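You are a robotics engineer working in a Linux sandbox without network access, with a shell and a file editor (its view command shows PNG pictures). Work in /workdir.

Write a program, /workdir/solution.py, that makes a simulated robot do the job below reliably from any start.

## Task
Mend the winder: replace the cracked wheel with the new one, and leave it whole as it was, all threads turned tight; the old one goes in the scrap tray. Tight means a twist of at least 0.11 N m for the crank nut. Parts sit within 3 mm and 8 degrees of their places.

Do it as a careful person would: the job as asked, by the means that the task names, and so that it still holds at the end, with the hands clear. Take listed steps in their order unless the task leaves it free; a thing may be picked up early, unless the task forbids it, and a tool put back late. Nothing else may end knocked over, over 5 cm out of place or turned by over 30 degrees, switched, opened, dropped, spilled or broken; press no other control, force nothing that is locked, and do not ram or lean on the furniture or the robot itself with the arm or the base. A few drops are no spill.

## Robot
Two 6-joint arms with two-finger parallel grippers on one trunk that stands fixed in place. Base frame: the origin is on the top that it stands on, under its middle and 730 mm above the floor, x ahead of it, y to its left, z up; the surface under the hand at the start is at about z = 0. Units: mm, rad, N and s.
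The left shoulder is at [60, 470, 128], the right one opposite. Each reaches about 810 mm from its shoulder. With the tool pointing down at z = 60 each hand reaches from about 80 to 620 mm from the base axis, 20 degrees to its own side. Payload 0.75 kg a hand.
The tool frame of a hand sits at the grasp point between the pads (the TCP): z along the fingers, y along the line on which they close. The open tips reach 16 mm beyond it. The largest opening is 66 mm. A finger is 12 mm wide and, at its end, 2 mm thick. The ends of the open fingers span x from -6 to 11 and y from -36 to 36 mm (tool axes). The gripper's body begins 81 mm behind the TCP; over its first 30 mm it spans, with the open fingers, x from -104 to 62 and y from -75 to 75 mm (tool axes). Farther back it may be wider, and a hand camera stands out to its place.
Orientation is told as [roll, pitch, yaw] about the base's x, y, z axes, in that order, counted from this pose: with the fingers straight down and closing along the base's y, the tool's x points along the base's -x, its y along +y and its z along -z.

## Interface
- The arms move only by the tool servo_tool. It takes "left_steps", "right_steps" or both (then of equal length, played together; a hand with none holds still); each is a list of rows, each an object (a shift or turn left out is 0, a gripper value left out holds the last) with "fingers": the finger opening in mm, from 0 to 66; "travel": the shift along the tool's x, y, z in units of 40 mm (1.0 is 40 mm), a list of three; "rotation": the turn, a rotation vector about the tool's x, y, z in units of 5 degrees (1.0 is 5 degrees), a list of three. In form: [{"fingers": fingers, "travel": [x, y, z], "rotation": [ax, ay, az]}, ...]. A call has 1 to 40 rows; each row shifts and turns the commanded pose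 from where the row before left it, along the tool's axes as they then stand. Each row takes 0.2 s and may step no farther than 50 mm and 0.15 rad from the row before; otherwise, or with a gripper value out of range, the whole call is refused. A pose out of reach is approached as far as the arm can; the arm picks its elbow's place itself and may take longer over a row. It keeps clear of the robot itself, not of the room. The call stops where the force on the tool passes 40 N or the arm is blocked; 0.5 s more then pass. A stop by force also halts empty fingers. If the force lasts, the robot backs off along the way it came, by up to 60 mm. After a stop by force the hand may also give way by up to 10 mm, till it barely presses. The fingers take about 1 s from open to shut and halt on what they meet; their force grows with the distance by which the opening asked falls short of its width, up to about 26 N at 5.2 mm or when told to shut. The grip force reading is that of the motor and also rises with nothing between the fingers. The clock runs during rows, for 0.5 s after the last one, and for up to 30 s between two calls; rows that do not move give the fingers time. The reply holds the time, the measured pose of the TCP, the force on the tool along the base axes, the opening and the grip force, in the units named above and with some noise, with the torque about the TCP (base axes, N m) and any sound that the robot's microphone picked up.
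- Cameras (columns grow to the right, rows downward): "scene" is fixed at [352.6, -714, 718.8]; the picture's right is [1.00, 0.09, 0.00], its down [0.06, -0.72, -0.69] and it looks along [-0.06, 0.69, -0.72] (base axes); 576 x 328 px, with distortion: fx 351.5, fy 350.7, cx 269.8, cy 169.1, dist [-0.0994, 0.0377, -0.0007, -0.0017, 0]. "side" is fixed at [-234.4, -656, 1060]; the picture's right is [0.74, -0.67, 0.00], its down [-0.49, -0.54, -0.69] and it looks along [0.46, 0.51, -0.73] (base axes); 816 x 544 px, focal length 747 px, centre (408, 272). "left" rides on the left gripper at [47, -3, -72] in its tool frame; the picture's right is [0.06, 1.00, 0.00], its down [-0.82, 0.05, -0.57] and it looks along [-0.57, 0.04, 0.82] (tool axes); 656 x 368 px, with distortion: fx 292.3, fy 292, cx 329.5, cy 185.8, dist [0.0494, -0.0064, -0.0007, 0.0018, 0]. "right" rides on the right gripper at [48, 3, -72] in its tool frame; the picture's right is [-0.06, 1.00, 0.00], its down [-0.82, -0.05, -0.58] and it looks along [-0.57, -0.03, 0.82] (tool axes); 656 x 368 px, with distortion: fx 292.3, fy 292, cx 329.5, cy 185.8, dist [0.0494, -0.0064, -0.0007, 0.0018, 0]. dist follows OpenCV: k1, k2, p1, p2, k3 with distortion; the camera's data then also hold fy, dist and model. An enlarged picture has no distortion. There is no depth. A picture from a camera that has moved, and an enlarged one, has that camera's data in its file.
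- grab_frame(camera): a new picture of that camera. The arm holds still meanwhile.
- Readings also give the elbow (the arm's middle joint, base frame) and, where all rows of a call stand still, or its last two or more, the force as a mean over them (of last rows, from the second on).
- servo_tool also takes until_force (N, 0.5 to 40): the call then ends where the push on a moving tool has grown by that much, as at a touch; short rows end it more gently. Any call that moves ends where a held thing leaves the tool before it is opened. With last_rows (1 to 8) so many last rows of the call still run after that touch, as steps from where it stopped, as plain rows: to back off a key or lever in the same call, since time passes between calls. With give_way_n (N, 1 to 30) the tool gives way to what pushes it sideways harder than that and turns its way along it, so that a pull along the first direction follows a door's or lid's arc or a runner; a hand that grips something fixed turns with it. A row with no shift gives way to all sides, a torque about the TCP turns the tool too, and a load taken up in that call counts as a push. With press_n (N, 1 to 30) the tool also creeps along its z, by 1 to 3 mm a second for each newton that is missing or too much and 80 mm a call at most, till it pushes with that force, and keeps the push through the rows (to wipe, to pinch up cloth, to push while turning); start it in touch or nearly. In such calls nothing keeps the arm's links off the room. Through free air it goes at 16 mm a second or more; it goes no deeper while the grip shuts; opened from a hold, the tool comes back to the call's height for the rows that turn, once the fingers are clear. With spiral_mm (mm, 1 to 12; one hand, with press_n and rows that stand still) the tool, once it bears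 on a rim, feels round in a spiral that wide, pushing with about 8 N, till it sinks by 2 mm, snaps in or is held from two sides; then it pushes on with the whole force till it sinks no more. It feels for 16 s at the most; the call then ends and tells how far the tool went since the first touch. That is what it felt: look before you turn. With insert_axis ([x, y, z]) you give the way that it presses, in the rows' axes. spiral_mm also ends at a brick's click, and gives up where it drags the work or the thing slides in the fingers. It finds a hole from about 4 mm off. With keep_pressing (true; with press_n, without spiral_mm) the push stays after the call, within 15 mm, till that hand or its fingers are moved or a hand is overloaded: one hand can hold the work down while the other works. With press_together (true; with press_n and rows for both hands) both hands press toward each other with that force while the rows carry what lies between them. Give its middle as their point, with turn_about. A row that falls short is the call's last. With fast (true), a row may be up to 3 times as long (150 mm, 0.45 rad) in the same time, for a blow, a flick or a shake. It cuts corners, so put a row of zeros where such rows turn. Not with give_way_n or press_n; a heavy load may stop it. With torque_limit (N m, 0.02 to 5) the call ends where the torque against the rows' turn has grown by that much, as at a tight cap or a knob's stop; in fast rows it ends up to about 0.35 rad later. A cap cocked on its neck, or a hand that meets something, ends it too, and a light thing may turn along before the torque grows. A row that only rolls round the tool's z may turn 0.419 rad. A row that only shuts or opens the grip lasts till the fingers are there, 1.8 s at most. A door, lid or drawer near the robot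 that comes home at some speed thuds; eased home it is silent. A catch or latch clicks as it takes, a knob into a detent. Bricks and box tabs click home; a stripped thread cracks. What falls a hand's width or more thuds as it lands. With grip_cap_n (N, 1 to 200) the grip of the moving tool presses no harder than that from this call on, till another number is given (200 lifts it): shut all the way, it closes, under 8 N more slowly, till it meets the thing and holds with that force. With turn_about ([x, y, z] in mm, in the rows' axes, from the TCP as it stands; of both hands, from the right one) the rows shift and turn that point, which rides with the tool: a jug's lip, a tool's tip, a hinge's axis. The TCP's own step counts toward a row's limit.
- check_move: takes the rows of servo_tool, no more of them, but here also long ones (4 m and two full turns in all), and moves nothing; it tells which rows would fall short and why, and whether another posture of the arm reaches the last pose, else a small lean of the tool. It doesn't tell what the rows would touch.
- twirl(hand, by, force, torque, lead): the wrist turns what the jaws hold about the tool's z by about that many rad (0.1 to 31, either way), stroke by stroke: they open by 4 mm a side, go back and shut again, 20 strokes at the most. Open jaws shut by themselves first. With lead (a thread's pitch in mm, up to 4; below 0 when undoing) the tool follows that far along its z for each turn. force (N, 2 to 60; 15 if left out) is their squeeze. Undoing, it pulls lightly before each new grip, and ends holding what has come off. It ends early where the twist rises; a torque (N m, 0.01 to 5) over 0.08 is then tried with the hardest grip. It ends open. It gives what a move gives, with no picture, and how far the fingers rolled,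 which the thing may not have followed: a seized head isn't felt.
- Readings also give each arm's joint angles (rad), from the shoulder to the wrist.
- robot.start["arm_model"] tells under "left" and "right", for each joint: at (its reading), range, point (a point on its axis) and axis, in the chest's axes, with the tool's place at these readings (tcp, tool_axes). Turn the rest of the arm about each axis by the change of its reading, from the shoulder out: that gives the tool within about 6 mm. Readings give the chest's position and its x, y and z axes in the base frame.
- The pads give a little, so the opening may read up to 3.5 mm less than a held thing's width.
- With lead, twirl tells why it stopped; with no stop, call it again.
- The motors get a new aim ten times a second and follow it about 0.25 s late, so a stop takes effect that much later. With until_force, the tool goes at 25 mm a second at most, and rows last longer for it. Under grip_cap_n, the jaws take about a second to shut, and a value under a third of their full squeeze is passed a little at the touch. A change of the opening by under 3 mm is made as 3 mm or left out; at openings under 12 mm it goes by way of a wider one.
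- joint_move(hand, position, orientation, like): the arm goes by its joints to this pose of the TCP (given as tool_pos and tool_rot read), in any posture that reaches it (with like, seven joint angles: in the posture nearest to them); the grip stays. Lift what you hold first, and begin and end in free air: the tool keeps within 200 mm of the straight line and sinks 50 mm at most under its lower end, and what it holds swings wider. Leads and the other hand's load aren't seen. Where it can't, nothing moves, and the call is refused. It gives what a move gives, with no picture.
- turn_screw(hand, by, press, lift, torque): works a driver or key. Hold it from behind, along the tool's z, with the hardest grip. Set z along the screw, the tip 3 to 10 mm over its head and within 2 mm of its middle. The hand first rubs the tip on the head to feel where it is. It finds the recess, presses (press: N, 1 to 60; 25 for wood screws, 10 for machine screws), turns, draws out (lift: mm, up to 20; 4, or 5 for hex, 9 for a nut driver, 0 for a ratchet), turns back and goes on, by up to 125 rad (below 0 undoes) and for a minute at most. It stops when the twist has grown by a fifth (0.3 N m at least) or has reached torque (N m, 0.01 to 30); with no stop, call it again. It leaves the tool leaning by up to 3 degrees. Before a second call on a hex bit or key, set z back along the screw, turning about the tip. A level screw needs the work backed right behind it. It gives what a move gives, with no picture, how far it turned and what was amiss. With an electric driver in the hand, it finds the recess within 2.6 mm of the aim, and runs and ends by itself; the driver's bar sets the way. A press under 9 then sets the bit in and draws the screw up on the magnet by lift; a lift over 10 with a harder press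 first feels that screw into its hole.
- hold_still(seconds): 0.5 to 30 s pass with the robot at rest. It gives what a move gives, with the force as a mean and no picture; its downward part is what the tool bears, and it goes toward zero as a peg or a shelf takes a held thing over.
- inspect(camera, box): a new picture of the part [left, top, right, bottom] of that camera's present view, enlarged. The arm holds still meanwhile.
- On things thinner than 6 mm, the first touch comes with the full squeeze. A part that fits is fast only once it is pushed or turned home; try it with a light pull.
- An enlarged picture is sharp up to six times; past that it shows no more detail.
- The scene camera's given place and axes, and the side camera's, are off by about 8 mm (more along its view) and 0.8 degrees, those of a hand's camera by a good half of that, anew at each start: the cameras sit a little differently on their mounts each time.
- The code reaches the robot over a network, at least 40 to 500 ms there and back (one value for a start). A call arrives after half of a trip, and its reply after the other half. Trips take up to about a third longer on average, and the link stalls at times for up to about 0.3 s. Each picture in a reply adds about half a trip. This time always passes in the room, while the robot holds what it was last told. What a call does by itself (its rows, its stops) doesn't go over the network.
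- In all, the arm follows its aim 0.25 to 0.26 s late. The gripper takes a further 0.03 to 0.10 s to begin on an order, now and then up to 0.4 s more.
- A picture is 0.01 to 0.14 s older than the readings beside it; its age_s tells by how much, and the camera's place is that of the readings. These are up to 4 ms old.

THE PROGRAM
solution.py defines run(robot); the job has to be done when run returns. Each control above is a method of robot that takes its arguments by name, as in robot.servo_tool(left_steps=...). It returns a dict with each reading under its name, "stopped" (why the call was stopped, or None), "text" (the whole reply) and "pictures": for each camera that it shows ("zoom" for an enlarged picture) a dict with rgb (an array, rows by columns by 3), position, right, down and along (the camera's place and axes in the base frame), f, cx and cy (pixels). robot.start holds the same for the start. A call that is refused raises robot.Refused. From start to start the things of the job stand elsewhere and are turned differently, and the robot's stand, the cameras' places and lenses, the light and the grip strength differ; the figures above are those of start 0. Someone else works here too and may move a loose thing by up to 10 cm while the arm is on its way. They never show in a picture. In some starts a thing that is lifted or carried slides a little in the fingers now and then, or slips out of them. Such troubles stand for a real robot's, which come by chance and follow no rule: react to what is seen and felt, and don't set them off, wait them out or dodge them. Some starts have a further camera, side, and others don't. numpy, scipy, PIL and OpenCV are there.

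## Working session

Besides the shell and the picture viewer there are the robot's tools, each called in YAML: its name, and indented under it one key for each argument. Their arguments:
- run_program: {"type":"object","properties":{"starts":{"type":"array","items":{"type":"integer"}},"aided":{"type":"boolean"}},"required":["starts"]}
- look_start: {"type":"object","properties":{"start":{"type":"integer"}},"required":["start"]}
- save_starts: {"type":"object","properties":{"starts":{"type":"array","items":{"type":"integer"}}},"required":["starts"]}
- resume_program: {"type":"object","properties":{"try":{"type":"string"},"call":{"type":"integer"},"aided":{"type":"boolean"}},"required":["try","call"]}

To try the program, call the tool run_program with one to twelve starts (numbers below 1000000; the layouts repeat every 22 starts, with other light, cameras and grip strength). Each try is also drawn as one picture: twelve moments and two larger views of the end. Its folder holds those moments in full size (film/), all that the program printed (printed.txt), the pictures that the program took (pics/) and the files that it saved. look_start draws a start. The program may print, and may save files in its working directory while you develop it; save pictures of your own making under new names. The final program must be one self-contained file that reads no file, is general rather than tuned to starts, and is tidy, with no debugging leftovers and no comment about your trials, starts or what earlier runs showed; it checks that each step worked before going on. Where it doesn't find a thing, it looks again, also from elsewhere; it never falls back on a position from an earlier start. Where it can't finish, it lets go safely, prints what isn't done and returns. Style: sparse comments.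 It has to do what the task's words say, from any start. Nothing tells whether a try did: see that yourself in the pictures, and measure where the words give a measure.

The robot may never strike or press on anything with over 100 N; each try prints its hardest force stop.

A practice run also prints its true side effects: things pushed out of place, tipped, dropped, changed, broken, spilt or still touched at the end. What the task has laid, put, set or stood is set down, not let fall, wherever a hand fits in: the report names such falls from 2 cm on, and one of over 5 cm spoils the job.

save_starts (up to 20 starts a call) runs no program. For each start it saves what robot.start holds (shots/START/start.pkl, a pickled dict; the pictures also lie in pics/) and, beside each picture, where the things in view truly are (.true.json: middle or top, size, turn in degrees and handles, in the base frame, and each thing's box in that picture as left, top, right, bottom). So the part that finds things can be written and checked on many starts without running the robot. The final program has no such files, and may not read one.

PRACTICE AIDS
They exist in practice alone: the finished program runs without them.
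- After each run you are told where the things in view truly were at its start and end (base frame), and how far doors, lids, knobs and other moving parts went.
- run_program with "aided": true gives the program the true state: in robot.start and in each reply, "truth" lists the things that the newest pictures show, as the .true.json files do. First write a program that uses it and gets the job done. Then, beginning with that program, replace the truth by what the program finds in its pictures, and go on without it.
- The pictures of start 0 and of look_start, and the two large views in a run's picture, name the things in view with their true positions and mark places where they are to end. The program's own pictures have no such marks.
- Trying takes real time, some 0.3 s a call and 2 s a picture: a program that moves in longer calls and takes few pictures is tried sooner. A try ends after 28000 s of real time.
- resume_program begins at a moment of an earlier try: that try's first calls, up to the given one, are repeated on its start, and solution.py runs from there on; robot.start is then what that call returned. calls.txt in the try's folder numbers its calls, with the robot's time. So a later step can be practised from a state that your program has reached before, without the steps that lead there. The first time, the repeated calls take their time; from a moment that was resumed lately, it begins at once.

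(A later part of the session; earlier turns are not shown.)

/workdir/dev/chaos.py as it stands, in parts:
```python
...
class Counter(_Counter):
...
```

```bash
cd /workdir && cat src/f_work.py
```

```text
# ---------------------------------------------------------------- looking, moving and handling

ALL_ROUND = np.radians(np.arange(-180, 180, 10))
END_FOR_END = flat(0, 43, 0, np.pi)


def leeway(T, across=4):
    """How far a part that is thought to lie like this may differ."""
    on_level_ground = tilt(T) < 0.015 and T[2, 3] < TRAY_FLOOR + 3
    return spread(across, 1, 0.004, 0.1) if on_level_ground else spread(across, 2.5, 0.06, 0.1)


def levelled(T):
    return flat(*T[:3, 3], heading(T)) if tilt(T) < 0.06 else T


def winder_patterns(wheel):
    plate = slab(65, -175, 75, 35)
    faces = {"yellow": [(42, 80, hue_of("yellow", "wood"), disc(50, 75))], None: [],
             "white": [(42, 80, lambda tones: brightness(tones) + off_board(tones), disc(50, 65))]}
    return [(26, 190, hue_of("plate", "yellow", "red"), plate), (26, 190, off_board, plate)] + faces[wheel]


class Workplace:
    def __init__(self, robot):
        self.robot = robot
        self.left, self.right = self.arms = [Arm(robot, "left"), Arm(robot, "right")]
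        self.board = Thing("board", board_model())
        self.winder = Thing("winder", winder_model("yellow"), winder_patterns("yellow"), ALL_ROUND)
        self.tray = Thing("tray", tray_model(), [(34, 150, blueness, slab(81, -81, 81, 0))],
                          np.radians(np.arange(-45, 45, 5)))
        self.nut = Thing("nut", nut_model(), [(10, 26, hue_of("brass"), disc(12, 25))],
                         width=26, pinch=(0, 0, 3.5), seat=THREAD_END)
        self.crank = Thing("crank", crank_model(), [(8, 75, hue_of("wood", "plate"), slab(16, -17, 60, 14)),
                                                    (8, 75, hue_of("wood"), slab(16, -17, 40, 14))],
                           ALL_ROUND, 32, (0, 8, 2), CRANK_SEAT)
        wheel = dict(width=40, pinch=(0, 0, 15.5), seat=WHEEL_SEAT)
        self.old_wheel = Thing("cracked wheel", wheel_model("yellow"),
                               [(12, 76, hue_of("yellow"), disc(50, 75))], **wheel)
        self.new_wheel = Thing("new wheel", wheel_model("white"),
                               [(12, 76, brightness, disc(50, 75)), (10, 60, darkness, rim(50, 57)),
                                (8, 80, off_board, disc(50, 80, 10))], **wheel)
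        self.world = World(self.arms, [self.board, self.winder, self.tray, self.nut, self.crank,
                                       self.old_wheel, self.new_wheel])
        self.mounted = [self.old_wheel, self.crank, self.nut]
        self.active = None

    # ------------------------------------------------------------ places and ways

    def on_winder(self, x=0, y=0, z=0, yaw=0):
        return flat(*self.winder.pose[:2, 3], 0, heading(self.winder.pose)) @ flat(x, y, z, yaw)

    def over_axle(self, z, yaw, x=0, y=0):
        return self.on_winder(x, y) @ tool_pose((0, 0, z), yaw)

    def off_axle(self, T):
        return np.linalg.norm(T[:2, 3] - self.winder.pose[:2, 3])

    def passes_over(self, arm, poses):
        """Whether the hand and its load are well above all that stands under them."""
        tops = np.vstack([apply(T, model.corners()) for model, T in self.world.placed()])
        hand = hand_points(arm.gap)
        if arm.held:
            hand = np.vstack([hand, apply(arm.grip, arm.held.sole[::3])])
        points = np.vstack([apply(T, hand) for T in poses])
        tops = tops[tops[:, 2] + 12 > points[:, 2].min()]
        return points[:, 2].min() > 68 and not ((cdist(points[:, :2], tops[:, :2]) < 28)
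                                                & (points[:, 2:] < tops[:, 2] + 12)).any()

    def clear_of(self, arm, T):
        """The pose, raised over what stands there and made reachable."""
        for rise in range(0, 300, 8):
            above = arm.eased(raised(T, rise))
            if self.passes_over(arm, [above]):
                break
        return above

    def move(self, arm, goal):
        """Up, across at the least safe height, and down."""
        here, way = arm.tool(), []
        if np.linalg.norm(here[:2, 3] - goal[:2, 3]) > 10 or abs(between(here, goal)[5]) > 0.2:
            for height in range(88, 300, 8):
                ends = [T if T[2, 3] > height - 3 else arm.eased(raised(T, height - T[2, 3])) for T in (here, goal)]
                if self.passes_over(arm, ends[:1] + arm.way(*ends, 20)):
                    break
            way = [T for T in ends if T is not here and T is not goal]
        arm.glide(*way, goal, pace=22 if arm.held else 35)

    def rest(self, arm):
        self.move(arm, tool_pose((125, 290 * arm.side, 105), -QUARTER * arm.side))

    def travel(self, arm, goal):
        """One arm works at a time; the other waits at its own side."""
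        if self.active not in (None, arm):
            self.rest(self.active)
        self.active = arm
        self.move(arm, goal)

    # ------------------------------------------------------------ looking

    def look(self, arm, thing, **options):
        view = arm.close_up(thing.corners()) if thing in (self.nut, self.crank) else arm.picture()
        return self.world.observe(arm, view, thing, **options)

    def winder_bears(self, wheel):
        self.winder.model, self.winder.patterns = winder_model(wheel), winder_patterns(wheel)

    def winder_moved(self, before):
        for part in self.mounted:
            if part.pose is not None:
                part.pose = self.winder.pose @ inv(before) @ part.pose

    def look_at_winder(self, arm, slide=2.0):
        before, view = self.winder.pose, arm.picture()
        for doubt in (slide, 8):
            self.world.loosen(self.winder, spread(doubt, 0, 0, doubt / 100))
            if self.world.observe(arm, view, self.winder, 4 + 2 * doubt):
                return self.winder_moved(before)
        raise Trouble("the winder is not where it stood")

    def check_grip(self, arm, turn_doubt=0.03):
        for doubt in (1, 3):
            view = arm.close_up(apply(arm.tool() @ arm.grip, arm.held.model.corners()))
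            if self.world.observe_held(arm, view, spread(1.5, 1.5, 0.04, turn_doubt) * doubt ** 2, 3.5 * doubt):
                return view
        raise Trouble(f"the {arm.held.name} is not held as it should be")

    def views(self, arm, thing, height):
        """Pictures round the thing's last place and then all over the arm's side of the table."""
        if arm.gap < 60:
            arm.fingers(66)
        spots = [thing.pose[:2, 3] + shift for shift in ((0, 0), (0, 90), (0, -90), (-90, 0), (60, 0))]
        for x, y in spots + list(grid([210, 360], np.array([0, 150, 300]) * arm.side)):
            spot = min(x, self.winder.pose[0, 3] + 70), y + 35 * arm.side
            goal = self.clear_of(arm, tool_pose((*spot, height), -QUARTER * arm.side))
            if arm.strain(goal) > 30 or spot[1] * arm.side < -120:
                continue
            self.travel(arm, goal)
            yield arm.picture(), (x, y)
        raise Trouble(f"the {thing.name} was not found")

    def likely_places(self, arm, view, thing, centre, yaws):
        places = match_patterns([(view, arm.camera())], thing.patterns, centre, 170, yaws)
        say('candidates', np.round(places, 2).tolist())  # dev
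        return [place[1:] for place in places if place[0] > 0.25]

    def find_winder(self, arm, doubt):
        winder, before = self.winder, self.winder.pose
        self.world.loosen(winder, spread(doubt, 0, 0, doubt / 200))
        for view, centre in self.views(arm, winder, 220):
            near, far = [], []
            for x, y, yaw in self.likely_places(arm, view, winder, centre, heading(before) + winder.yaws):
                place = flat(x, y, before[2, 3], yaw)
                shift = between(before, place)
                (near if np.hypot(*shift[:2]) < 50 and abs(shift[5]) < 0.25 else far).append(place)
            if self.world.observe(arm, view, winder, 22, 0.62, near):
                return self.winder_moved(before)
            for place in far + near:
                self.world.put(winder, place, spread(20, 0.01, 1e-4, 0.12))
                if self.world.observe(arm, view, winder, 22, 0.62):
                    return self.winder_moved(before)
            winder.pose = before

    def find_tray(self, arm):
        for view, centre in self.views(arm, self.tray, 185):
            for x, y, yaw in self.likely_places(arm, view, self.tray, centre, self.tray.yaws):
                self.tray.pose = flat(x, y, BOARD_TOP, yaw)
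                return

    def ways_to_lie(self, arm, thing, x, y, yaw):
        """The poses of a part whose pattern was seen at this place of the table's plane."""
        eye, seen, z = arm.camera()[:3, 3], np.array([x, y]), 0
        for _ in range(3):
            spot = seen + (eye[:2] - seen) * z / (eye[2] - thing.patterns[0][0])
            z = np.median(surface(self.world.placed(thing), apply(flat(*spot, 0, yaw), thing.sole)[:, :2]))
        lying = self.world.resting(thing, *spot, yaw)
        on_axle = [flat(*self.winder.pose[:2, 3], thing.seat, yaw)] * int(self.off_axle(lying) < 25)
        return on_axle + [lying] + [flat(*spot, z, yaw)] * int(tilt(lying) > 0.01)

    def recognise(self, arm, thing, guesses, across, view=None):
        """Fit a loose part, starting from the guess that suits the picture best."""
        if thing is self.crank:
            guesses = guesses + [guess @ END_FOR_END for guess in guesses]
        if thing in (self.nut, self.crank):
            view = arm.close_up(np.vstack([apply(guess, thing.model.corners()) for guess in guesses]))
        view, scene = view or arm.picture(), self.world.scene(arm, thing)

        def merit(guess):
            fit = best_fit(view, thing.model, inv(arm.camera()) @ guess, leeway(guess, across), scene, 9)
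            return fit.share * min(fit.count, 40)

        last, guess = thing.pose, max(guesses, key=merit) if len(guesses) > 1 else guesses[0]
        self.world.put(thing, guess, leeway(guess, across))
        if self.world.observe(arm, view, thing, 9, 0.6):
            return True
        thing.pose = last
        return False

    def find_part(self, arm, thing):
        for view, centre in self.views(arm, thing, 175):
            for place in self.likely_places(arm, view, thing, centre, thing.yaws):
                if self.recognise(arm, thing, self.ways_to_lie(arm, thing, *place), 8, view):
                    return

    # ------------------------------------------------------------ handling

    def awkwardness(self, arm, thing, hold):
        """Near zero for a hold that leaves the hand room and does not strain the arm."""
        T, points = thing.pose @ hold, hand_points(thing.width + 16)
        margin = np.where(points[:, 2] < -70, 25, 10)
        crowding = np.maximum(margin - self.world.room(apply(T, points), thing), 0).sum()
        return crowding + arm.strain(T) + arm.strain(raised(T, 55)) + 10 * tilt(hold)

    def best_hold(self, arm, thing, holds, yaw):
        return min(holds, key=lambda hold: self.awkwardness(arm, thing, hold) + abs(arm.unpack(thing.pose @ hold)[3] - yaw))

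    def pick(self, arm, thing, holds, yaw, orient=None):
        """Take a part with one of these holds, looking at it again until it is right under the hand."""
        for _ in range(5):
            above = raised(levelled(thing.pose) @ self.best_hold(arm, thing, holds, yaw), 50)
            arm.fingers(thing.width + 16)
            self.travel(arm, above)
            if not self.recognise(arm, thing, [thing.pose], 4):
                self.find_part(arm, thing)
                continue
            if orient:
                orient(arm)
            goal = levelled(thing.pose) @ self.best_hold(arm, thing, holds, arm.unpack(above)[3])
            shift = between(above, raised(goal, 50))
            if np.linalg.norm(shift[:3]) < 12 and abs(shift[5]) < 0.8:
                break
        else:
            raise Trouble(f"the {thing.name} does not keep still")
        arm.settle(raised(goal, 18), 1.5, 3)
        arm.settle(goal, 1, 1)
        say('pick', between(goal, arm.tool()))  # dev
        arm.fingers(0)
        if abs(arm.gap - thing.width + 1.5) > 4:
            raise Trouble(f"the fingers missed the {thing.name}")
        self.carry(arm, thing, inv(arm.tool()) @ levelled(thing.pose))
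        self.lift(arm)

    def carry(self, arm, thing, grip):
        arm.held, arm.grip, thing.pose = thing, grip, None
        arm.grip[1, 3] = 0
        arm.lag_cov[1:3, 0, 0] += 0.003 ** 2
        if thing in self.mounted:
            self.mounted.remove(thing)

    def lift(self, arm):
        """Straight up, and slowly, until the load is off the stud or the ground."""
        load = arm.tool() @ arm.grip
        rise = 20
        if self.off_axle(load) < 15:
            rise = STUD_TOP + 12 - load[2, 3]
            self.world.loosen(self.winder, spread(2, 0, 0, 0.02))
        if rise > 0:
            arm.glide(raised(arm.tool(), rise), pace=4.5, learn=False)

    def let_go(self, arm):
        thing, arm.held = arm.held, None
        self.world.put(thing, levelled(arm.tool() @ arm.grip), spread(2, 2, 0.03, 0.05))
        arm.fingers(thing.width + 13)
        arm.lag_cov[1:3, 0, 0] += 0.003 ** 2
        arm.glide(raised(arm.tool(), 50), pace=12)

    def height_over(self, arm, seat):
        return (arm.tool() @ arm.grip)[2, 3] - seat[2, 3]

    def set_down(self, arm, place):
        self.travel(arm, raised(place @ inv(arm.grip), 35))
        self.check_grip(arm)
        goal = place @ inv(arm.grip)
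        arm.settle(raised(goal, 8), 3, 2.5)
        for depth in (1.5, 4):
            arm.glide(raised(goal, -depth), pace=3, learn=False)
            if self.height_over(arm, place) < 1 or arm.push() > 5:
                break
        say('set down', p6(arm.tool() @ arm.grip), arm.push())  # dev
        thing = arm.held
        self.let_go(arm)
        thing.pose = self.world.resting(thing, *thing.pose[:2, 3], heading(thing.pose))

    def park(self, arm, spots, other_arm=None):
        """Set the load down at the best of these spots: roomy, level, within reach and near the winder."""
        thing, now = arm.held, arm.tool() @ arm.grip

        def place_at(spot):
            bearing = arm.bearing(flat(*spot))
            roll = wrap(arm.unpack(arm.tool())[3] - bearing)
            yaw = bearing + 2.3 - QUARTER if thing is self.crank else heading(now) + np.clip(roll, -2.3, 2.3) - roll
            place = flat(*spot, 0, yaw)
            heights = surface(self.world.placed(), apply(place, thing.sole)[:, :2])
            return raised(place, heights.max()), np.ptp(heights)

        def cost(spot):
            place, uneven = place_at(spot)
            ground = apply(flat(*spot, 10, heading(place)), thing.sole)
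            room = self.world.room(ground, self.board).min()
            crowding = 0.3 * max(35 - room, 0) + 4 * max(10 - room, 0) + max(16 - self.world.room(ground).min(), 0)
            strain = arm.strain(place @ inv(arm.grip)) + arm.strain(raised(place, 60) @ inv(arm.grip))
            if other_arm:
                strain += 0.3 * other_arm.strain(tool_pose((*spot, 30), 0))
            return 2 * uneven + crowding + strain + 0.02 * self.off_axle(place)

        self.set_down(arm, place_at(min(spots, key=cost))[0])

    def put_aside(self, arm):
        self.park(arm, grid(np.arange(110, 250, 15), np.arange(150, 330, 20) * arm.side))

    def slip_on(self, arm, seat, entry, play):
        """Lower the held part onto its seat; where it catches, lift it and try a little to the side."""
        for shift in np.vstack([np.zeros((2, 2)), ring(play, 5)[0], ring(2 * play, 6)[0]]):
            goal = seat @ flat(*shift) @ inv(arm.grip)
            arm.settle(raised(goal, entry + 3), play / 2, 1.5, arm.grip[:3, 3])
            height, pushes = self.height_over(arm, seat), 0
            for _ in range(15):
                wanted = max(height - (5 if entry - height < 10 else 9), -1.5)
                pushes += wanted < -1
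                arm.glide(raised(goal, wanted), pace=2, learn=False)
                height = self.height_over(arm, seat)
                say('slip', p6(inv(seat) @ arm.tool() @ arm.grip), 'wanted', round(wanted, 1), arm.reply[arm.name + '_force'])  # dev
                if height < 0 or pushes > 1 or (height > wanted + 1.5 and arm.push() > 4):
                    break
            if height < 2.5:
                return
            arm.glide(raised(goal, height + 5), learn=False)
            entry = height
            self.check_grip(arm, 0.002 if arm.held is not self.crank else 0.03)
        raise Trouble(f"the {arm.held.name} does not go on")
```

```bash
cd /workdir && cat src/g_job.py; cat dev/wrap.py
```

```text
# ---------------------------------------------------------------- the job

PITCH = 1.0
STROKE = 5.0
NUT_HOLD = 20
WANTED_TWIST, LEAST_TWIST = 0.19, 0.14
ANY_TURN = np.radians(np.arange(-180, 180, 15))
LEANS = np.array([-0.45, -0.3, -0.15, 0, 0.15, 0.3, 0.45])


class Job(Workplace):
    def __init__(self, robot):
        super().__init__(robot)
        self.nut_arm = self.stray = None
        self.calibrated = []
        self.scrapped = self.tight = self.straight = False

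    def steps_left(self):
        on, stripped = self.mounted, self.old_wheel not in self.mounted
        steps = [("find the winder", self.survey, bool(self.calibrated)),
                 ("get back the part that fell", self.retrieve, self.stray is None),
                 ("take the nut off", self.undo_nut, stripped or self.nut not in on),
                 ("take the crank off", self.take_off_crank, stripped or self.crank not in on),
                 ("take the cracked wheel off", self.take_old_wheel, stripped),
                 ("put the cracked wheel in the tray", self.scrap_wheel, self.scrapped),
                 ("fit the new wheel", self.fit_wheel, self.new_wheel in on),
                 ("fit the crank", self.fit_crank, stripped and self.crank in on),
                 ("start the nut on its thread", self.start_nut, stripped and self.nut in on),
                 ("tighten the nut", self.tighten_nut, self.tight),
                 ("set the crank as it stood", self.finish_crank, self.straight)]
        return [(name, step) for name, step, done in steps if not done]

    # ------------------------------------------------------------ finding one's bearings

    def survey(self):
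        scene = View(self.robot.start["pictures"]["scene"])
        views = [(scene, scene.told)]
        for arm in self.arms:
            arm.lens.hide_fingers(arm.mount, arm.gap)
            views.append((arm.lens, arm.lens.told))
        for thing, z, half in ((self.winder, 0, 250), (self.tray, BOARD_TOP, 450), (self.new_wheel, BOARD_TOP, 450)):
            _, x, y, yaw = match_patterns(views, thing.patterns, (340, 50), half, thing.yaws, 5, 1)[0]
            say('start', thing.name, _, x, y, yaw)  # dev
            self.world.put(thing, flat(x, y, z, yaw), spread(20, 0.01, 1e-4, 0.12))
        self.dress()
        for arm in self.arms:
            self.rest(arm)
            arm.find_mount()
        self.nut_arm = min(self.arms, key=lambda arm: arm.stretch(self.over_axle(90, 0)))
        self.calibrate(self.nut_arm)
        self.dress()

    def dress(self):
        self.world.put(self.board, self.on_winder(), spread(0, 0, 0, 0))
        self.crank.pose, self.nut.pose = self.on_winder(z=CRANK_SEAT), self.on_winder(z=NUT_SEAT)

    def calibrate(self, arm):
        """Look at the winder from two sides."""
        if arm not in self.calibrated:
            self.find_winder(arm, 2)
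            arm.glide(arm.eased(self.over_axle(160, 0, x=-25)))
            self.look_at_winder(arm, 0)
            self.calibrated.append(arm)

    def mount(self, thing):
        self.mounted.append(thing)
        if thing is self.new_wheel:
            self.winder_bears("white")
            thing.pose = None

    def is_seated(self, arm, thing):
        """Look whether the part that was just let go of sits down on the axle."""
        self.world.put(thing, thing.pose, spread(2, 4, 0.04, 0.1))
        if self.look(arm, thing, least=0.45):
            return self.off_axle(thing.pose) < 8 and thing.pose[2, 3] < thing.seat + 3 and tilt(thing.pose) < 0.1
        return False

    # ------------------------------------------------------------ the nut

    def nut_grip(self, arm, T, roll):
        """The tool on the axis of a nut at T, with the wrist at this roll."""
        return tool_pose(T[:3, 3] + [0, 0, NUT_HOLD], arm.bearing(T) + roll)

    def reach_for_nut(self, arm, roll):
        arm.fingers(34)
        self.travel(arm, arm.eased(self.over_axle(135, -QUARTER * arm.side)))
        self.look_at_winder(arm)
        height = self.nut.pose[2, 3]
        self.world.put(self.nut, self.on_winder(z=height), spread(0.5, 0.3 + 0.5 * (height > 70), 0.002, 0.002))
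        arm.glide(self.over_axle(height + NUT_HOLD + 19, -QUARTER * arm.side))
        arm.roll(roll - arm.rolled())
        arm.settle(raised(self.nut_grip(arm, self.nut.pose, roll), 14), 1.5, 3)
        arm.settle(raised(self.nut_grip(arm, self.nut.pose, roll), 1.5), 1.5, 2)

    def regrip_nut(self, arm, roll):
        arm.roll(roll - arm.rolled(), opening=32)
        self.world.loosen(self.nut, spread(1.5, 0.3, 0, 0))
        if not (self.look(arm, self.nut, reach=2.5) or self.look(arm, self.nut, reach=6)):
            self.stray = self.nut
            raise Trouble("the nut is not on the stud")
        arm.settle(self.nut_grip(arm, self.nut.pose, roll), 1.1, 2.2)
        say('grip', p6(inv(self.nut.pose) @ arm.tool()))  # dev
        arm.fingers(18)
        if abs(arm.gap - 24.5) > 3:
            raise Trouble("the fingers missed the nut")

    def turn_nut(self, arm, angle):
        rise = PITCH * angle / (2 * np.pi)
        arm.roll(angle, rise)
        self.nut.pose = raised(self.nut.pose, rise)

    def nut_is_free(self, arm):
        before = arm.tool()
        for pull in (2.5, 4):
            start = arm.tool()
            arm.glide(raised(start, pull), learn=False)
            say('pull', round(arm.tool()[2, 3] - start[2, 3], 1), arm.reply[arm.name + '_force'])  # dev
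            if arm.tool()[2, 3] - start[2, 3] < pull / 2 and arm.push() < -5:
                arm.glide(before, learn=False)
                return False
        return True

    def carry_nut(self, arm, depth):
        self.carry(arm, self.nut, pose((0, 0, depth), DOWN))
        arm.fingers(0)

    def leave_nut(self, arm, height):
        arm.held = None
        self.world.put(self.nut, self.on_winder(z=height), spread(1, 0.4, 0.002, 0.002))
        self.mount(self.nut)

    def undo_nut(self):
        arm = self.nut_arm
        self.reach_for_nut(arm, -STROKE / 2)
        for _ in range(14):
            self.regrip_nut(arm, -STROKE / 2)
            self.turn_nut(arm, STROKE)
            depth = (inv(arm.tool()) @ self.nut.pose)[2, 3]
            if self.nut.pose[2, 3] > THREAD_END - 0.35 and self.nut_is_free(arm):
                break
        else:
            raise Trouble("the nut does not come off")
        self.carry_nut(arm, depth)
        self.lift(arm)
        self.put_aside(arm)

    def start_nut(self):
        arm, nut = self.nut_arm, self.nut
        yaw = -QUARTER * arm.side
        self.pick(arm, nut, [nut.hold(a) for a in ANY_TURN], yaw)
        self.travel(arm, arm.eased(self.over_axle(125, yaw, x=-20)))
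        self.look_at_winder(arm)
        arm.glide(self.over_axle(106, yaw))
        arm.roll(STROKE / 2 - arm.rolled())
        self.check_grip(arm, 0.002)
        if tilt(arm.grip) > 0.08 or arm.grip[2, 3] > 26:
            raise Trouble("the nut is askew in the fingers")
        arm.grip = pose(arm.grip[:3, 3], DOWN)
        for _ in range(3):
            seat = self.on_winder(z=THREAD_END)
            self.slip_on(arm, flat(*seat[:3, 3], arm.bearing(seat) + STROKE / 2), STUD_TOP - THREAD_END, 1.2)
            if np.hypot(*arm.grip[:2, 3]) > 1.5:
                self.leave_nut(arm, THREAD_END)
                self.regrip_nut(arm, STROKE / 2)
                self.carry_nut(arm, (inv(arm.tool()) @ nut.pose)[2, 3])
                arm.glide(raised(arm.tool(), -1.5), learn=False)
            arm.roll(-STROKE, -PITCH * STROKE / (2 * np.pi))
            if not self.nut_is_free(arm):
                return self.leave_nut(arm, THREAD_END - 0.8)
            arm.roll(STROKE)
            self.check_grip(arm, 0.002)
        raise Trouble("the thread does not take")

    def steady_twist(self, arm):
        readings = [arm.twist_felt()]
        for _ in range(2):
            arm.servo([{}])
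            readings.append(arm.twist_felt())
        return np.mean(readings)

    def creep_tight(self, arm, friction):
        """Turn on in small steps for the rest of the stroke; gives the greatest twist that was borne."""
        best, loaded, small_steps = 0, 0, 2
        while arm.rolled() > -STROKE / 2 and best < WANTED_TWIST and loaded < 1.2:
            step, gap = 0.07 if small_steps > 0 else 0.22, arm.gap
            self.turn_nut(arm, -step)
            twist = arm.twist_felt() - friction
            if twist > LEAST_TWIST:
                twist = self.steady_twist(arm) - friction
            best, loaded = max(best, twist), loaded + step * (best > 0.08)
            small_steps = 6 if twist > 0.06 or abs(arm.gap - gap) > 0.25 else small_steps - 1
            say('twist', round(arm.rolled(), 2), round(twist, 3), arm.gap)  # dev
        return best

    def tighten_nut(self):
        arm = self.nut_arm
        if self.active is not arm or self.off_axle(arm.tool()) > 8 or arm.tool()[2, 3] > THREAD_END + NUT_HOLD + 5:
            self.reach_for_nut(arm, STROKE / 2)
        idle, borne = [], [0]
        for _ in range(14):
            self.regrip_nut(arm, STROKE / 2)
            free_run = (self.nut.pose[2, 3] - NUT_SEAT - 0.45) / PITCH * 2 * np.pi
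            if free_run > 0.5:
                self.turn_nut(arm, -min(free_run, STROKE))
                idle.append(arm.twist_felt())
            if free_run < STROKE - 0.5:
                borne.append(self.creep_tight(arm, np.median(idle) if idle else 0.07))
                if borne[-1] > WANTED_TWIST or min(borne[-2:]) > LEAST_TWIST:
                    break
        else:
            raise Trouble("the nut does not get tight")
        say('friction', np.round(idle, 2))  # dev
        arm.roll(-arm.rolled(), opening=32)
        self.world.loosen(self.nut, spread(1.5, 0.5, 0, 0))
        if not self.look(arm, self.nut, reach=3) or self.nut.pose[2, 3] > NUT_SEAT + 1.5:
            raise Trouble("the nut is not down on the crank")
        self.tight = True
        arm.glide(arm.eased(raised(arm.tool(), 50)), pace=12)

    # ------------------------------------------------------------ crank and wheels

    def lean_at_axle(self, thing):
        """The lean with which the left hand, its camera toward the spindle, works at the axle."""
        return min(np.arange(0, 0.4, 0.03), key=lambda lean: lean + max(
            self.left.stretch(self.on_winder(z=STUD_TOP + 5) @ thing.hold(QUARTER, lean)), EASY_REACH))

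    def crank_turn(self, arm):
        """How far the crank stands turned on the axle."""
        arm.fingers(66)
        self.travel(arm, arm.eased(self.over_axle(180, 0, x=-20)))
        self.look_at_winder(arm)
        seat = self.on_winder(z=CRANK_SEAT)
        self.world.put(self.crank, seat, spread(1, 1, 0.01, 3))
        view = arm.close_up(apply(seat, grid([-62, 62], [-62, 62], [0, 30])))
        places = [seat @ flat(yaw=yaw) for yaw in sorted(ALL_ROUND, key=abs)]
        if not self.world.observe(arm, view, self.crank, 6, 0.55, places):
            raise Trouble("the crank cannot be made out on the axle")
        return between(seat, self.crank.pose)[5]

    def straighten_crank(self, tolerance):
        """It turns freely with its wheel; lead it back by the handle, which has play between the fingers."""
        arm = self.left
        for _ in range(4):
            turned = self.crank_turn(self.active)
            if abs(turned) < tolerance:
                return
            if self.active is not arm:
                turned = self.crank_turn(arm)
            way = [self.on_winder(yaw=yaw) @ tool_pose((0, HANDLE, 112), -QUARTER)
                   for yaw in np.linspace(turned, -0.025 * np.sign(turned), int(abs(turned) / 0.12) + 2)]
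            arm.fingers(36)
            self.travel(arm, arm.eased(raised(way[0], 25)))
            arm.settle(arm.eased(way[0]), 2, 3)
            arm.fingers(20)
            arm.glide(*map(arm.eased, way[1:]), pace=7, learn=False)
            arm.settle(arm.eased(way[-1]), 1, 3)
            arm.fingers(36)
            arm.glide(arm.eased(raised(arm.tool(), 30)), pace=12)
        raise Trouble("the crank does not stay as it stood")

    def finish_crank(self):
        self.straighten_crank(0.07)
        self.straight = True

    def take_off_crank(self):
        arm, crank = self.left, self.crank
        self.calibrate(arm)
        self.straighten_crank(0.15)
        hold = crank.hold(QUARTER, self.lean_at_axle(crank))
        self.pick(arm, crank, [hold], QUARTER)
        self.put_aside(arm)

    def take_old_wheel(self):
        """Get it into the right hand, which alone reaches the tray; if need be, the left one sets it down in between."""
        wheel = self.old_wheel
        holds = [wheel.hold(*h) for h in grid(ANY_TURN, LEANS)]
        if wheel in self.mounted:
            self.winder_bears(None)
            wheel.pose = self.on_winder(z=WHEEL_SEAT)
        if wheel.pose[1, 3] > 20 and min(self.awkwardness(self.right, wheel, hold) for hold in holds) > 20:
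            self.pick(self.left, wheel, holds, QUARTER if wheel in self.mounted else -QUARTER)
            self.park(self.left, grid(np.arange(180, 230, 4), [-20, 0, 20]), self.right)
        if wheel in self.mounted:
            self.calibrate(self.right)
        self.find_tray(self.right)
        if wheel not in self.mounted:
            self.find_part(self.right, wheel)
        self.pick(self.right, wheel, holds, 0)

    def check_tray(self, arm, yaw):
        """Look past the held wheel, from over the tray and from beside it, until the tray is where it is thought to be."""
        tray = self.tray
        for _ in range(4):
            views = []
            for shift in ((0, 0), (-55, -55)):
                self.travel(arm, flat(*(tray.pose[:2, 3] + shift), TRAY_FLOOR + 50, yaw) @ inv(arm.grip))
                view = arm.picture()
                view.hide(apply(inv(arm.camera_mount()) @ arm.grip, np.c_[ring(57, 24)[0], np.full(24, 8)]))
                views.append((view, arm.camera()))
            near, far = [match_patterns(views, tray.patterns, tray.pose[:2, 3], reach, tray.yaws)[0] for reach in (12, 160)]
            say('tray', np.round(near, 3), np.round(far, 3), p6(tray.pose))  # dev
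            if far[0] < 0.04:
                break
            score, x, y, turned = near if near[0] > far[0] - 0.025 else far
            tray.pose = flat(x, y, BOARD_TOP, turned)
            if score == near[0]:
                return
        raise Trouble("the tray is not where it stood")

    def scrap_wheel(self):
        arm, wheel = self.right, self.old_wheel
        if arm.held is None:
            self.take_old_wheel()
        yaw = heading(tool_pose((0, 0, 0), 0) @ arm.grip)
        for y in (-60, -240):
            spot = self.on_winder(-130, y)[:2, 3]
            if arm.tool()[1, 3] > spot[1] + 30:
                self.travel(arm, self.clear_of(arm, flat(*spot, 0, yaw) @ inv(arm.grip)))
        self.check_tray(arm, yaw)
        self.set_down(arm, flat(*self.tray.pose[:2, 3], TRAY_FLOOR, yaw))
        self.world.put(wheel, wheel.pose, spread(4, 3, 0.04, 0.1))
        if not (self.look(arm, wheel, reach=8) and wheel.pose[2, 3] < TRAY_FLOOR + 6 and tilt(wheel.pose) < 0.1):
            self.stray = wheel
            raise Trouble("the cracked wheel does not lie flat in the tray")
        self.scrapped = True

    def boss_turn(self, arm, wheel):
        view = arm.close_up(apply(wheel, grid([-16, 16], [-16, 16], [38])))
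        if self.new_wheel.pose is not None:
            self.world.observe(arm, view, self.new_wheel, 3, 0.4)
            wheel = self.new_wheel.pose
        yaw, clarity = boss_yaw(view, inv(arm.camera()) @ wheel)
        say('boss', np.degrees(yaw), clarity)  # dev
        if clarity < 1.3:
            raise Trouble("the wheel's square boss cannot be made out")
        return yaw

    def square_up(self, arm):
        """Turn the new wheel's frame to its square boss."""
        yaw = self.boss_turn(arm, self.new_wheel.pose)
        self.new_wheel.pose = self.new_wheel.pose @ flat(yaw=yaw)

    def fit_wheel(self):
        arm, wheel = self.left, self.new_wheel
        self.find_part(arm, wheel)
        lean = self.lean_at_axle(wheel)
        self.pick(arm, wheel, [wheel.hold(k * QUARTER, lean) for k in range(4)], QUARTER / 2, self.square_up)
        arm.grip = arm.grip @ flat(yaw=QUARTER * round((-QUARTER - heading(pose(R=DOWN) @ arm.grip)) / QUARTER))
        self.travel(arm, self.clear_of(arm, self.on_winder(-100, 0, STUD_TOP + 12) @ inv(arm.grip)))
        self.look_at_winder(arm, 3)
        arm.glide(self.on_winder(z=STUD_TOP + 12) @ inv(arm.grip), pace=18)
        self.check_grip(arm, 0.002)
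        self.slip_on(arm, self.on_winder(z=WHEEL_SEAT), STUD_TOP - WHEEL_SEAT, 1.2)
        self.let_go(arm)
        if not self.is_seated(arm, wheel):
            self.stray = wheel
            raise Trouble("the new wheel is not down on its seat")
        self.mount(wheel)

    def fit_crank(self):
        arm, crank = self.left, self.crank
        self.travel(arm, self.on_winder(z=WHEEL_SEAT + 50) @ self.new_wheel.hold(QUARTER, self.lean_at_axle(crank)))
        self.look_at_winder(arm, 3)
        boss = wrap(self.boss_turn(arm, self.on_winder(z=WHEEL_SEAT)) + 0.5, QUARTER) - 0.5
        self.pick(arm, crank, [crank.hold(QUARTER, self.lean_at_axle(crank))], QUARTER)
        self.travel(arm, self.on_winder(0, 25, STUD_TOP + 15) @ inv(arm.grip))
        self.look_at_winder(arm)
        self.check_grip(arm)
        seat = self.on_winder(z=CRANK_SEAT, yaw=boss)
        arm.glide(raised(seat, STUD_TOP + 8 - CRANK_SEAT) @ inv(arm.grip))
        arm.settle(raised(seat, STUD_TOP + 5 - CRANK_SEAT) @ inv(arm.grip), 2, 3)
        self.slip_on(arm, seat, BOSS_TOP - CRANK_SEAT, 0.8)
        if abs(boss) > 0.03:
            arm.glide(self.on_winder(z=CRANK_SEAT + 1) @ inv(arm.grip), learn=False)
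        self.let_go(arm)
        if not self.is_seated(arm, crank) or abs(between(self.on_winder(), crank.pose)[5]) > 0.1:
            self.stray = crank
            raise Trouble("the crank does not sit on the boss as it did")
        self.mount(crank)

    # ------------------------------------------------------------ mishaps

    def let_go_safely(self):
        """Put down what is held and bring the hand up."""
        arm = self.active
        if arm is None:
            return
        if arm.held and arm.holds(arm.held):
            try:
                self.lift(arm)
                self.put_aside(arm)
            except Trouble:
                if arm.held and arm.holds(arm.held):
                    raise
        if arm.held:
            self.stray, arm.held = arm.held, None
            fall = arm.tool() @ arm.grip
            self.stray.pose = flat(*fall[:2, 3], 0, heading(fall))
        elif arm.gap < 45:
            arm.fingers(arm.gap + 9)
        arm.glide(self.clear_of(arm, arm.tool()), pace=12)

    def recover(self):
        self.let_go_safely()
        if self.active in self.calibrated and not self.stray:
            self.find_winder(self.active, 8)

    def retrieve(self):
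        """Find the part that fell, and move it if it is in the way."""
        arm, thing = self.active, self.stray
        if thing in self.mounted:
            self.mounted.remove(thing)
        self.find_part(arm, thing)
        _, y, z = thing.pose[:3, 3]
        lies_free = (tilt(thing.pose) < 0.12 and z < BOARD_TOP + 2.5
                     and self.world.room(apply(raised(thing.pose, 24), thing.sole), thing).min() > 15)
        if thing is self.nut and self.off_axle(thing.pose) < 5:
            self.mount(thing)
        elif thing is self.crank or not (lies_free and (self.scrapped or thing is self.old_wheel or abs(y) > 130)):
            turns = [QUARTER, -QUARTER] if thing is self.crank else ANY_TURN
            self.pick(arm, thing, [thing.hold(*h) for h in grid(turns, LEANS)], -QUARTER * arm.side)
            self.put_aside(arm)
        self.stray = None

    def work(self):
        failures = Counter()
        while self.steps_left() and max(failures.values(), default=0) < 5:
            name, step = self.steps_left()[0]
            say('=====', name)  # dev
            try:
                step()
            except (Trouble, self.robot.Refused) as trouble:
                print(f"Could not {name} at this go: {trouble}.")
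                failures[name] += 1
                try:
                    self.recover()
                except (Trouble, self.robot.Refused) as trouble:
                    print(f"Could not recover: {trouble}.")
        try:
            self.let_go_safely()
            for arm in self.arms:
                self.rest(arm)
        except (Trouble, self.robot.Refused) as trouble:
            print(f"Could not bring the hands to rest: {trouble}.")
        left = [name for name, _ in self.steps_left()]
        print("Not done: " + "; ".join(left) + "." if left else "The winder is mended.")


def run(robot):
    Job(robot).work()


# ---------------------------------------------------------------- development wrapper
import pickle, os, time, traceback, zlib, base64
np.set_printoptions(precision=2, suppress=True, linewidth=200)
class Rec:
    def __init__(s, robot): s.r=robot; s.start=robot.start; s.Refused=robot.Refused; s.log=[]; s.n=0; s.clock=0
    def __getattr__(s, name):
        def call(**k):
            try: r=getattr(s.r,name)(**k)
            except s.Refused as e:
                s.log.append((name,k,{'refused':str(e)})); print('   refused',name,str(e)[:300]); raise
            s.n+=1; s.clock=r.get('clock',s.clock)
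            keep=dict(r)
            if 'pictures' in r: keep['pictures']={c:dict(p,rgb=cv2.imencode('.png',p['rgb'])[1].ravel()) for c,p in r['pictures'].items()}
            s.log.append((name,k,keep))
            extra=[l for l in r['text'].split('\n') if not l.startswith(('left_','right_','chest','clock','left joints','right joints','truth','taken')) and 'times; it has' not in l and l.strip()]
            if extra or r.get('stopped'): print(f'   [{s.n}] {name} >',r.get('stopped'),' | '.join(extra)[:300])
            return r
        return call
REC=None; STATE=None
def say(*a): print(f'[{REC.n} {REC.clock:.0f}s]',*a)
def p6(T):
    if T[2,2]<0: T=T@pose(R=DOWN)
    return f'{T[:3,3].round(1)} yaw {np.degrees(heading(T)):.1f} tip {np.degrees(T[:2,2]).round(1)}'
_fit=fit_edges; FITS=[]
def fit_edges(view,model,expected,cov,others=(),start=None,reach=5):
    f=_fit(view,model,expected,cov,others,start,reach)
    FITS.append((REC.n,view,model,f,others,expected)); del FITS[:-40]
    return f
def overlay(view,model,T,others,sc=1.5):
    im=cv2.resize(view.rgb[...,::-1].astype(np.uint8),None,fx=sc,fy=sc,interpolation=cv2.INTER_CUBIC)
    rows,px,n,c=visible_edges(view,model,T,others)
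    if len(rows):
        off,ok=seek_edges(view,px,n,c,3)
        P=lambda x:tuple((((x+.5)*sc-.5)*16).round().astype(int).tolist())
        for u,m,o,k in zip(px,n,off,ok):
            t=m[::-1]*[2,-2]
            cv2.line(im,P(u-t),P(u+t),(0,255,0) if k and abs(o)<1.3+view.focal[0]/1500 else (255,0,255) if k else (255,100,0),2,cv2.LINE_AA,4)
    return im
def report(tag,f):
    for n,view,model,g,others,exp in FITS[::-1]:
        if g is f:
            d=between(exp,f.pose); sd=np.sqrt(np.diag(f.cov))
            say(f'see {tag}: n {f.count} share {f.share:.2f} d {d[:3].round(1)} {np.degrees(d[3:]).round(1)} sd {sd[:3].round(1)} {np.degrees(sd[3:]).round(1)}')
            os.makedirs('ov',exist_ok=True); cv2.imwrite(f'ov/{n:03d}_{tag.replace(" ","_")}.jpg',overlay(view,model,f.pose,others)); return
def restore(robot):
    S=pickle.loads(zlib.decompress(base64.b64decode(STATE)))
    live=robot.start; robot.start=S['start']; job=Job(robot); robot.start=live
    items={x.name:x for x in job.arms+job.world.things}
    def back(v):
        if isinstance(v,tuple) and len(v)==2 and isinstance(v[0],str) and v[0]=='@': return items.get(v[1])
        if isinstance(v,dict): return {back(k):back(x) for k,x in v.items()}
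        if isinstance(v,(list,tuple)): return type(v)(back(x) for x in v)
        return v
    for name,d in S['items'].items():
        if name in items: items[name].__dict__.update(back(d))
    job.__dict__.update(back(S['job']))
    old=S['slots']; names=[n for n in old if n in items]
    io=np.concatenate([np.arange(old[n].start,old[n].stop) for n in names]); inew=np.concatenate([np.arange(job.world.slot[items[n]].start,job.world.slot[items[n]].stop) for n in names])
    job.world.cov[np.ix_(inew,inew)]=S['cov'][np.ix_(io,io)]
    job.world.last_posture={a:a.q for a in job.arms}
    robot.n=S['n']
    job.winder_bears("white" if job.new_wheel in job.mounted else "yellow" if job.old_wheel in job.mounted and job.old_wheel.pose is None else None)
    return job
_run=run
def run(robot):
    global REC
    REC=Rec(robot); first=dict(REC.start); t0=time.process_time()
    try:
        if STATE: resumed(restore(REC))
        else: _run(REC)
    except Exception: print(traceback.format_exc())
    finally:
        say('cpu',round(time.process_time()-t0))
        pickle.dump((first,REC.log),open('rec.pkl','wb'))
```

```bash
cd /workdir && sed -n 366,392p runs/034_start119/printed.txt | cut -c1-330; echo; sed -n 225,275p runs/034_start117/printed.txt | cut -c1-250
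```

```text
[456 932s] settled in 1 [-0.7  0.9 -2.9] [10.  5. -5.]
[458 935s] settled in 2 [-0.3  0.6 -0.1] [2. 1. 1.]
[458 935s] pick [-0.66  0.16 -0.07 -0.   -0.    0.  ]
[462 944s] DROP nut [318.4 104.4 102. ] yaw -10.6 tip [ 0.2 -0.3]
[462 944s] TRUTH {'name': 'crank nut', 'centre': [113.0, 99.0, 7.0], 'size': [26.0, 26.0, 14.0], 'yaw': 112.0, 'tilt': 0, 'foot_top_z': [0.0, 14.0]}
Could not start the nut on its thread at this go: dropped on purpose.
[464 947s] ===== get back the part that fell
[467 952s] candidates [[0.08, 398.4, 116.88, 0.0], [0.06, 338.4, 136.88, 0.0], [0.05, 318.4, 31.88, 0.0]]
[469 954s] candidates [[0.12, 398.4, 99.38, 0.0], [0.07, 398.4, 76.88, 0.0], [0.06, 338.4, 126.88, 0.0]]
[471 957s] candidates [[0.05, 335.9, -88.12, 0.0], [0.05, 325.9, -15.62, 0.0], [0.05, 318.4, 46.88, 0.0]]
[473 960s] candidates [[0.95, 113.4, 96.88, 0.0], [0.1, 343.4, 129.38, 0.0], [0.07, 320.9, 96.88, 0.0]]
[474 960s] see nut: n 92 share 0.96 d [-0.2 -1.4 -0. ] [-0.1 -0.1 -0. ] sd [0.4 0.3 0.7] [0.3 0.3 5.8]
[474 960s]     nut [112.9  95.7  -0. ] yaw -0.0 tip [-0.1  0. ] | tool [228.8 137.8 174.1] yaw -89.9 tip [ 0.3 -0.4]
[474 960s] ===== start the nut on its thread
   [476] servo_tool > None left hand out of reach, approached as far as the arm can: row 5 (row 5: the arm would meet the robot's body; short by 12.0 mm and 0.017 rad)
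Could not start the nut on its thread at this go: the left arm was stopped: out of reach.
[482 974s] candidates [[1.66, 371.73, 84.31, -0.01], [1.3, 371.73, -23.19, -3.15], [1.27, 371.73, 61.81, -0.01]]
[482 974s] see winder: n 336 share 0.96 d [ 0.  -0.2  0.2] [-0. -0.  0.] sd [0.1 0.2 0.3] [0.2 0.1 0.1]
[482 974s]     winder [371.6  86.6   0. ] yaw -0.3 tip [ 0. -0.] | tool [372.2 121.2 218.9] yaw -89.6 tip [ 0. -0.]
[482 974s] ===== start the nut on its thread
   [484] servo_tool > None left hand out of reach, approached as far as the arm can: row 9 (row 9: the arm would meet the robot's body; short by 12.0 mm and 0.017 rad)
Could not start the nut on its thread at this go: the left arm was stopped: out of reach.
[490 989s] candidates [[1.67, 371.63, 86.6, -0.01], [1.3, 371.63, -20.9, -3.15], [1.3, 371.63, 64.1, -0.01]]
[490 989s] see winder: n 328 share 0.95 d [-0.4  0.8  0.1] [ 0. -0.  0.] sd [0.1 0.2 0.3] [0.1 0.1 0.1]
[490 989s]     winder [371.1  87.2   0. ] yaw -0.3 tip [ 0. -0.] | tool [373.4 122.2 222.3] yaw -90.2 tip [ 0.1 -0. ]
[490 989s] ===== start the nut on its thread
   [492] servo_tool > None left hand out of reach, approached as far as the arm can: row 9 (row 9: the arm would meet the robot's body; short by 12.0 mm and 0.017 rad)

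[291 468s] candidates [[0.81, 263.08, -113.02, -3.14], [0.76, 265.58, -90.52, -3.14], [0.75, 375.58, -118.02, 0.17]]
[292 468s] see crank: n 21 share 0.21 d [ 1.6  0.1 -0. ] [-0.   0.  -0.9] sd [0.7 9.1 6.9] [3.5 3.5 0.4]
[293 468s] see crank: n 44 share 0.47 d [-0.1 -6.7  4.3] [-0.6 -0.2 -1. ] sd [0.4 5.2 4.5] [3.4 1.1 0.3]
[294 468s] see crank: n 11 share 0.31 d [-0.6  4.2 -2.6] [ 0.3 -0.2 -1. ] sd [1.8 4.5 4.8] [3.4 2.2 1.1]
[296 473s] candidates [[1.18, 320.58, 129.48, -2.27], [1.17, 343.08, 111.98, 0.87], [0.79, 320.58, 106.98, 0.0]]
[297 473s] see crank: n 15 share 0.18 d [ 0.9  1.  -1.3] [-0.5  0.7  4.5] sd [0.8 0.7 2. ] [2.  2.9 0.7]
[298 473s] see crank: n 16 share 0.24 d [-0.2 -4.3  0.8] [-0.7 -0.1  4.8] sd [1.1 1.5 4.5] [3.4 3.3 0.9]
[299 473s] see crank: n 17 share 0.15 d [ 5.3 -7.8  0.8] [0.3 0.2 1.5] sd [0.9 0.8 4.3] [3.3 3.4 0.8]
[301 480s] candidates [[0.97, 375.58, -20.52, -3.14], [0.87, 375.58, -63.02, 0.0], [0.85, 265.58, -145.52, 0.0]]
[302 480s] see crank: n 29 share 0.44 d [1.6 1.3 0.2] [-0.   0.3 -0.3] sd [2.3 1.1 4.3] [3.3 2.5 1.8]
[303 480s] see crank: n 28 share 0.44 d [2.1 4.9 1.1] [ 0.1  0.6 -0.4] sd [2.6 1.1 4.9] [3.3 3.  1.8]
[304 480s] see crank: n 47 share 0.50 d [ 0.1  1.6 -2.9] [-0.1  0.1 -0.7] sd [0.4 3.9 4.7] [3.4 1.3 0.3]
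[306 485s] candidates [[0.71, 343.08, 81.98, -1.57], [0.7, 265.58, -58.02, -2.79], [0.7, 283.08, -95.52, 0.52]]
[307 485s] see crank: n 20 share 0.34 d [ 3.2  6.8 -3. ] [ 0.7  1.9 -1.7] sd [3.2 4.3 4.5] [3.5 2.2 2.2]
[308 485s] see crank: n 9 share 0.19 d [-3.3 -0.8  0.4] [-0.4 -0.2  0.9] sd [0.8 3.4 5. ] [3.4 3.4 0.9]
[309 485s] see crank: n 9 share 0.10 d [ 6.3  2.8 -0.7] [-0.7 -0.4  2.4] sd [1.6 3.5 4.1] [1.7 2.3 2.8]
[311 491s] candidates [[0.79, 260.58, -115.52, 0.0], [0.78, 260.58, -75.52, -3.14], [0.78, 370.58, -123.02, 0.0]]
[312 491s] see crank: n 31 share 0.34 d [-1.   1.1  0.6] [ 0.2 -0.2 -0.8] sd [1.8 6.1 5.1] [3.4 3.2 1.1]
[313 491s] see crank: n 33 share 0.38 d [-1.4  4.   2.3] [ 0.6 -0.6 -0.8] sd [1.6 3.8 4.7] [2.8 1.3 0.9]
[314 491s] see crank: n 33 share 0.37 d [ 2.2 -2.8 -3. ] [-0.6 -1.2 -0.3] sd [1.5 6.7 5.2] [3.4 2.8 0.9]
[316 497s] candidates [[0.8, 380.0, -17.5, 1.4], [0.75, 350.0, -10.0, -1.92], [0.7, 270.0, -152.5, 0.0]]
[317 497s] see crank: n 19 share 0.21 d [ 3.3  2.6 -0.8] [0.9 3.8 6.2] sd [1.6 3.7 4.4] [3.2 1.1 0.8]
[318 497s] see crank: n 8 share 0.11 d [ 1.1 -0.3 -0.6] [-1.3  0.   6.2] sd [2.  6.2 3.3] [2.9 3.4 2.6]
[319 497s] see crank: n 39 share 0.37 d [ 1.9  2.7 -1.5] [ 0.2 -0.5 -0.5] sd [1.  5.1 4.8] [3.4 1.2 0.7]
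[321 504s] candidates [[0.87, 257.5, -10.0, 0.0], [0.85, 257.5, 35.0, -3.14], [0.82, 367.5, -152.5, 0.0]]
[322 504s] see crank: n 34 share 0.56 d [-3.6  3.2  1.4] [ 0.3 -1.  -0.8] sd [2.  1.  4.2] [3.3 2.5 1.5]
[323 504s] see crank: n 28 share 0.67 d [-2.5 -2.9 -1.2] [-0.3 -0.4 -1.1] sd [2.4 2.7 5.2] [2.8 2.1 1.3]
[323 504s]     crank [269.7  42.7  24.8] yaw 178.9 tip [ 0.4 -0.2] | tool [363.3  37.8 176.7] yaw -89.7 tip [-2.   2.7]
[326 510s] see crank: n 32 share 0.60 d [0.9 3.  1.3] [-0.5 -0.2  0.5] sd [0.4 2.3 3.3] [2.  0.9 0.3]
[326 510s]     crank [269.2  41.2  25. ] yaw 179.5 tip [ 0.7 -0.9] | tool [267.6  38.6  93. ] yaw -91.3 tip [ 0.7 24.9]
[334 520s] settled in 8 [ 1.1  3.3 -4.2] [18.  9. -0.]
   [335] servo_tool > stopped in row 4 (left hand): the force on the tool passed its limit at 52 N (the readings are from after the stop); the commanded pose is now the measured one stops so far: 1, the hardest at 52 N | stopped in row 4 (left hand):
Could not get back the part that fell at this go: the left arm was stopped: stopped in row 4 (left hand): the force on the tool passed its limit at 52 N (the readings are from after the stop); the commanded pose is now the measured one.
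   [336] joint_move > None stops so far: 1, the hardest at 52 N
   [337] servo_tool > None stops so far: 1, the hardest at 52 N
   [338] servo_tool > None stops so far: 1, the hardest at 52 N
   [339] servo_tool > None stops so far: 1, the hardest at 52 N
   [340] servo_tool > None stops so far: 1, the hardest at 52 N
   [341] servo_tool > None stops so far: 1, the hardest at 52 N
Not done: get back the part that fell; take the cracked wheel off; put the cracked wheel in the tray; fit the new wheel; fit the crank; start the nut on its thread; tighten the nut; set the crank as it stood.
[341 530s] cpu 140
```

```bash
cd /workdir && ls runs | tail -22; for n in "crank" "nut" "new wheel" "cracked wheel"; do echo "== $n"; cat runs/03[2-4]*/printed.txt runs/031*/printed.txt runs/030*/printed.txt | grep "see $n:" | sed -E 's/.*: n ([0-9]+) share ([0-9.]+).*/\1 \2/' | python3 -c "
import sys,collections
a=[tuple(map(float,l.split())) for l in sys.stdin]
c=collections.Counter((int(n//10*10),int(s*10)/10) for n,s in a)
ns=sorted({k[0] for k in c}); ss=sorted({k[1] for k in c})
print('    ',*['%4.1f'%s for s in ss])
for n in ns: print('%4d'%n,*['%4d'%c[n,s] if c[n,s] else '   .' for s in ss])
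"; done
```

```text
019_start0
020_start0
021_start0
022_start0
023_start0
024_start0
025_start44
026_start49
028_start64
028_start67
029_start67
030_start44
031_start44
032_start105
032_start111
032_start112
032_start114
033_start111
034_start116
034_start117
034_start118
034_start119
== crank
      0.0  0.1  0.2  0.3  0.4  0.5  0.6  0.7  0.8  0.9
   0   15    7    .    .    1    .    .    .    .    .
  10    1   27   20    4    1    .    .    1    1    .
  20    .    8   18   16   12    1    4    2    3    2
  30    .    .    9   59   15    8    2    .    .    .
  40    .    .    .    5   18   10    2    1    .    .
  50    .    .    .    .    .    .    1    1    1    .
  60    .    .    .    .    .    .    .    .    4    1
  70    .    .    .    .    .    1    4    .    3    1
  80    .    .    .    .    .    .    .    2    2   10
  90    .    .    .    .    .    .    .    2    3    3
 100    .    .    .    .    .    .    .    .    2    7
 110    .    .    .    .    .    .    .    .    .    6
== nut
      0.3  0.6  0.7  0.8  0.9
  30    1    .    .    .    .
  60    .    2    2    .    .
  70    .    .   11   10    1
  80    .    .    .   67   41
  90    .    .    .    .    7
== new wheel
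      0.0  0.1  0.9  1.0
   0    1    .    .    .
  10    .    1    .    .
  30    .    .    .    3
  40    .    .    .    5
  90    .    .    1    .
 100    .    .    3    .
 110    .    .    9    2
 120    .    .    5    2
 130    .    .    1    .
 140    .    .    4    .
 150    .    .    3    .
 160    .    .    .    1
== cracked wheel
      0.0  0.8  0.9  1.0
   0    1    .    .    .
  80    .    2    .    .
  90    .    2    2    .
 100    .    3    3    .
 110    .    .    1    .
 120    .    .    5    1
 130    .    .    1    3
 140    .    .    2    1
 150    .    .    6    .
 160    .    .    1    .
```

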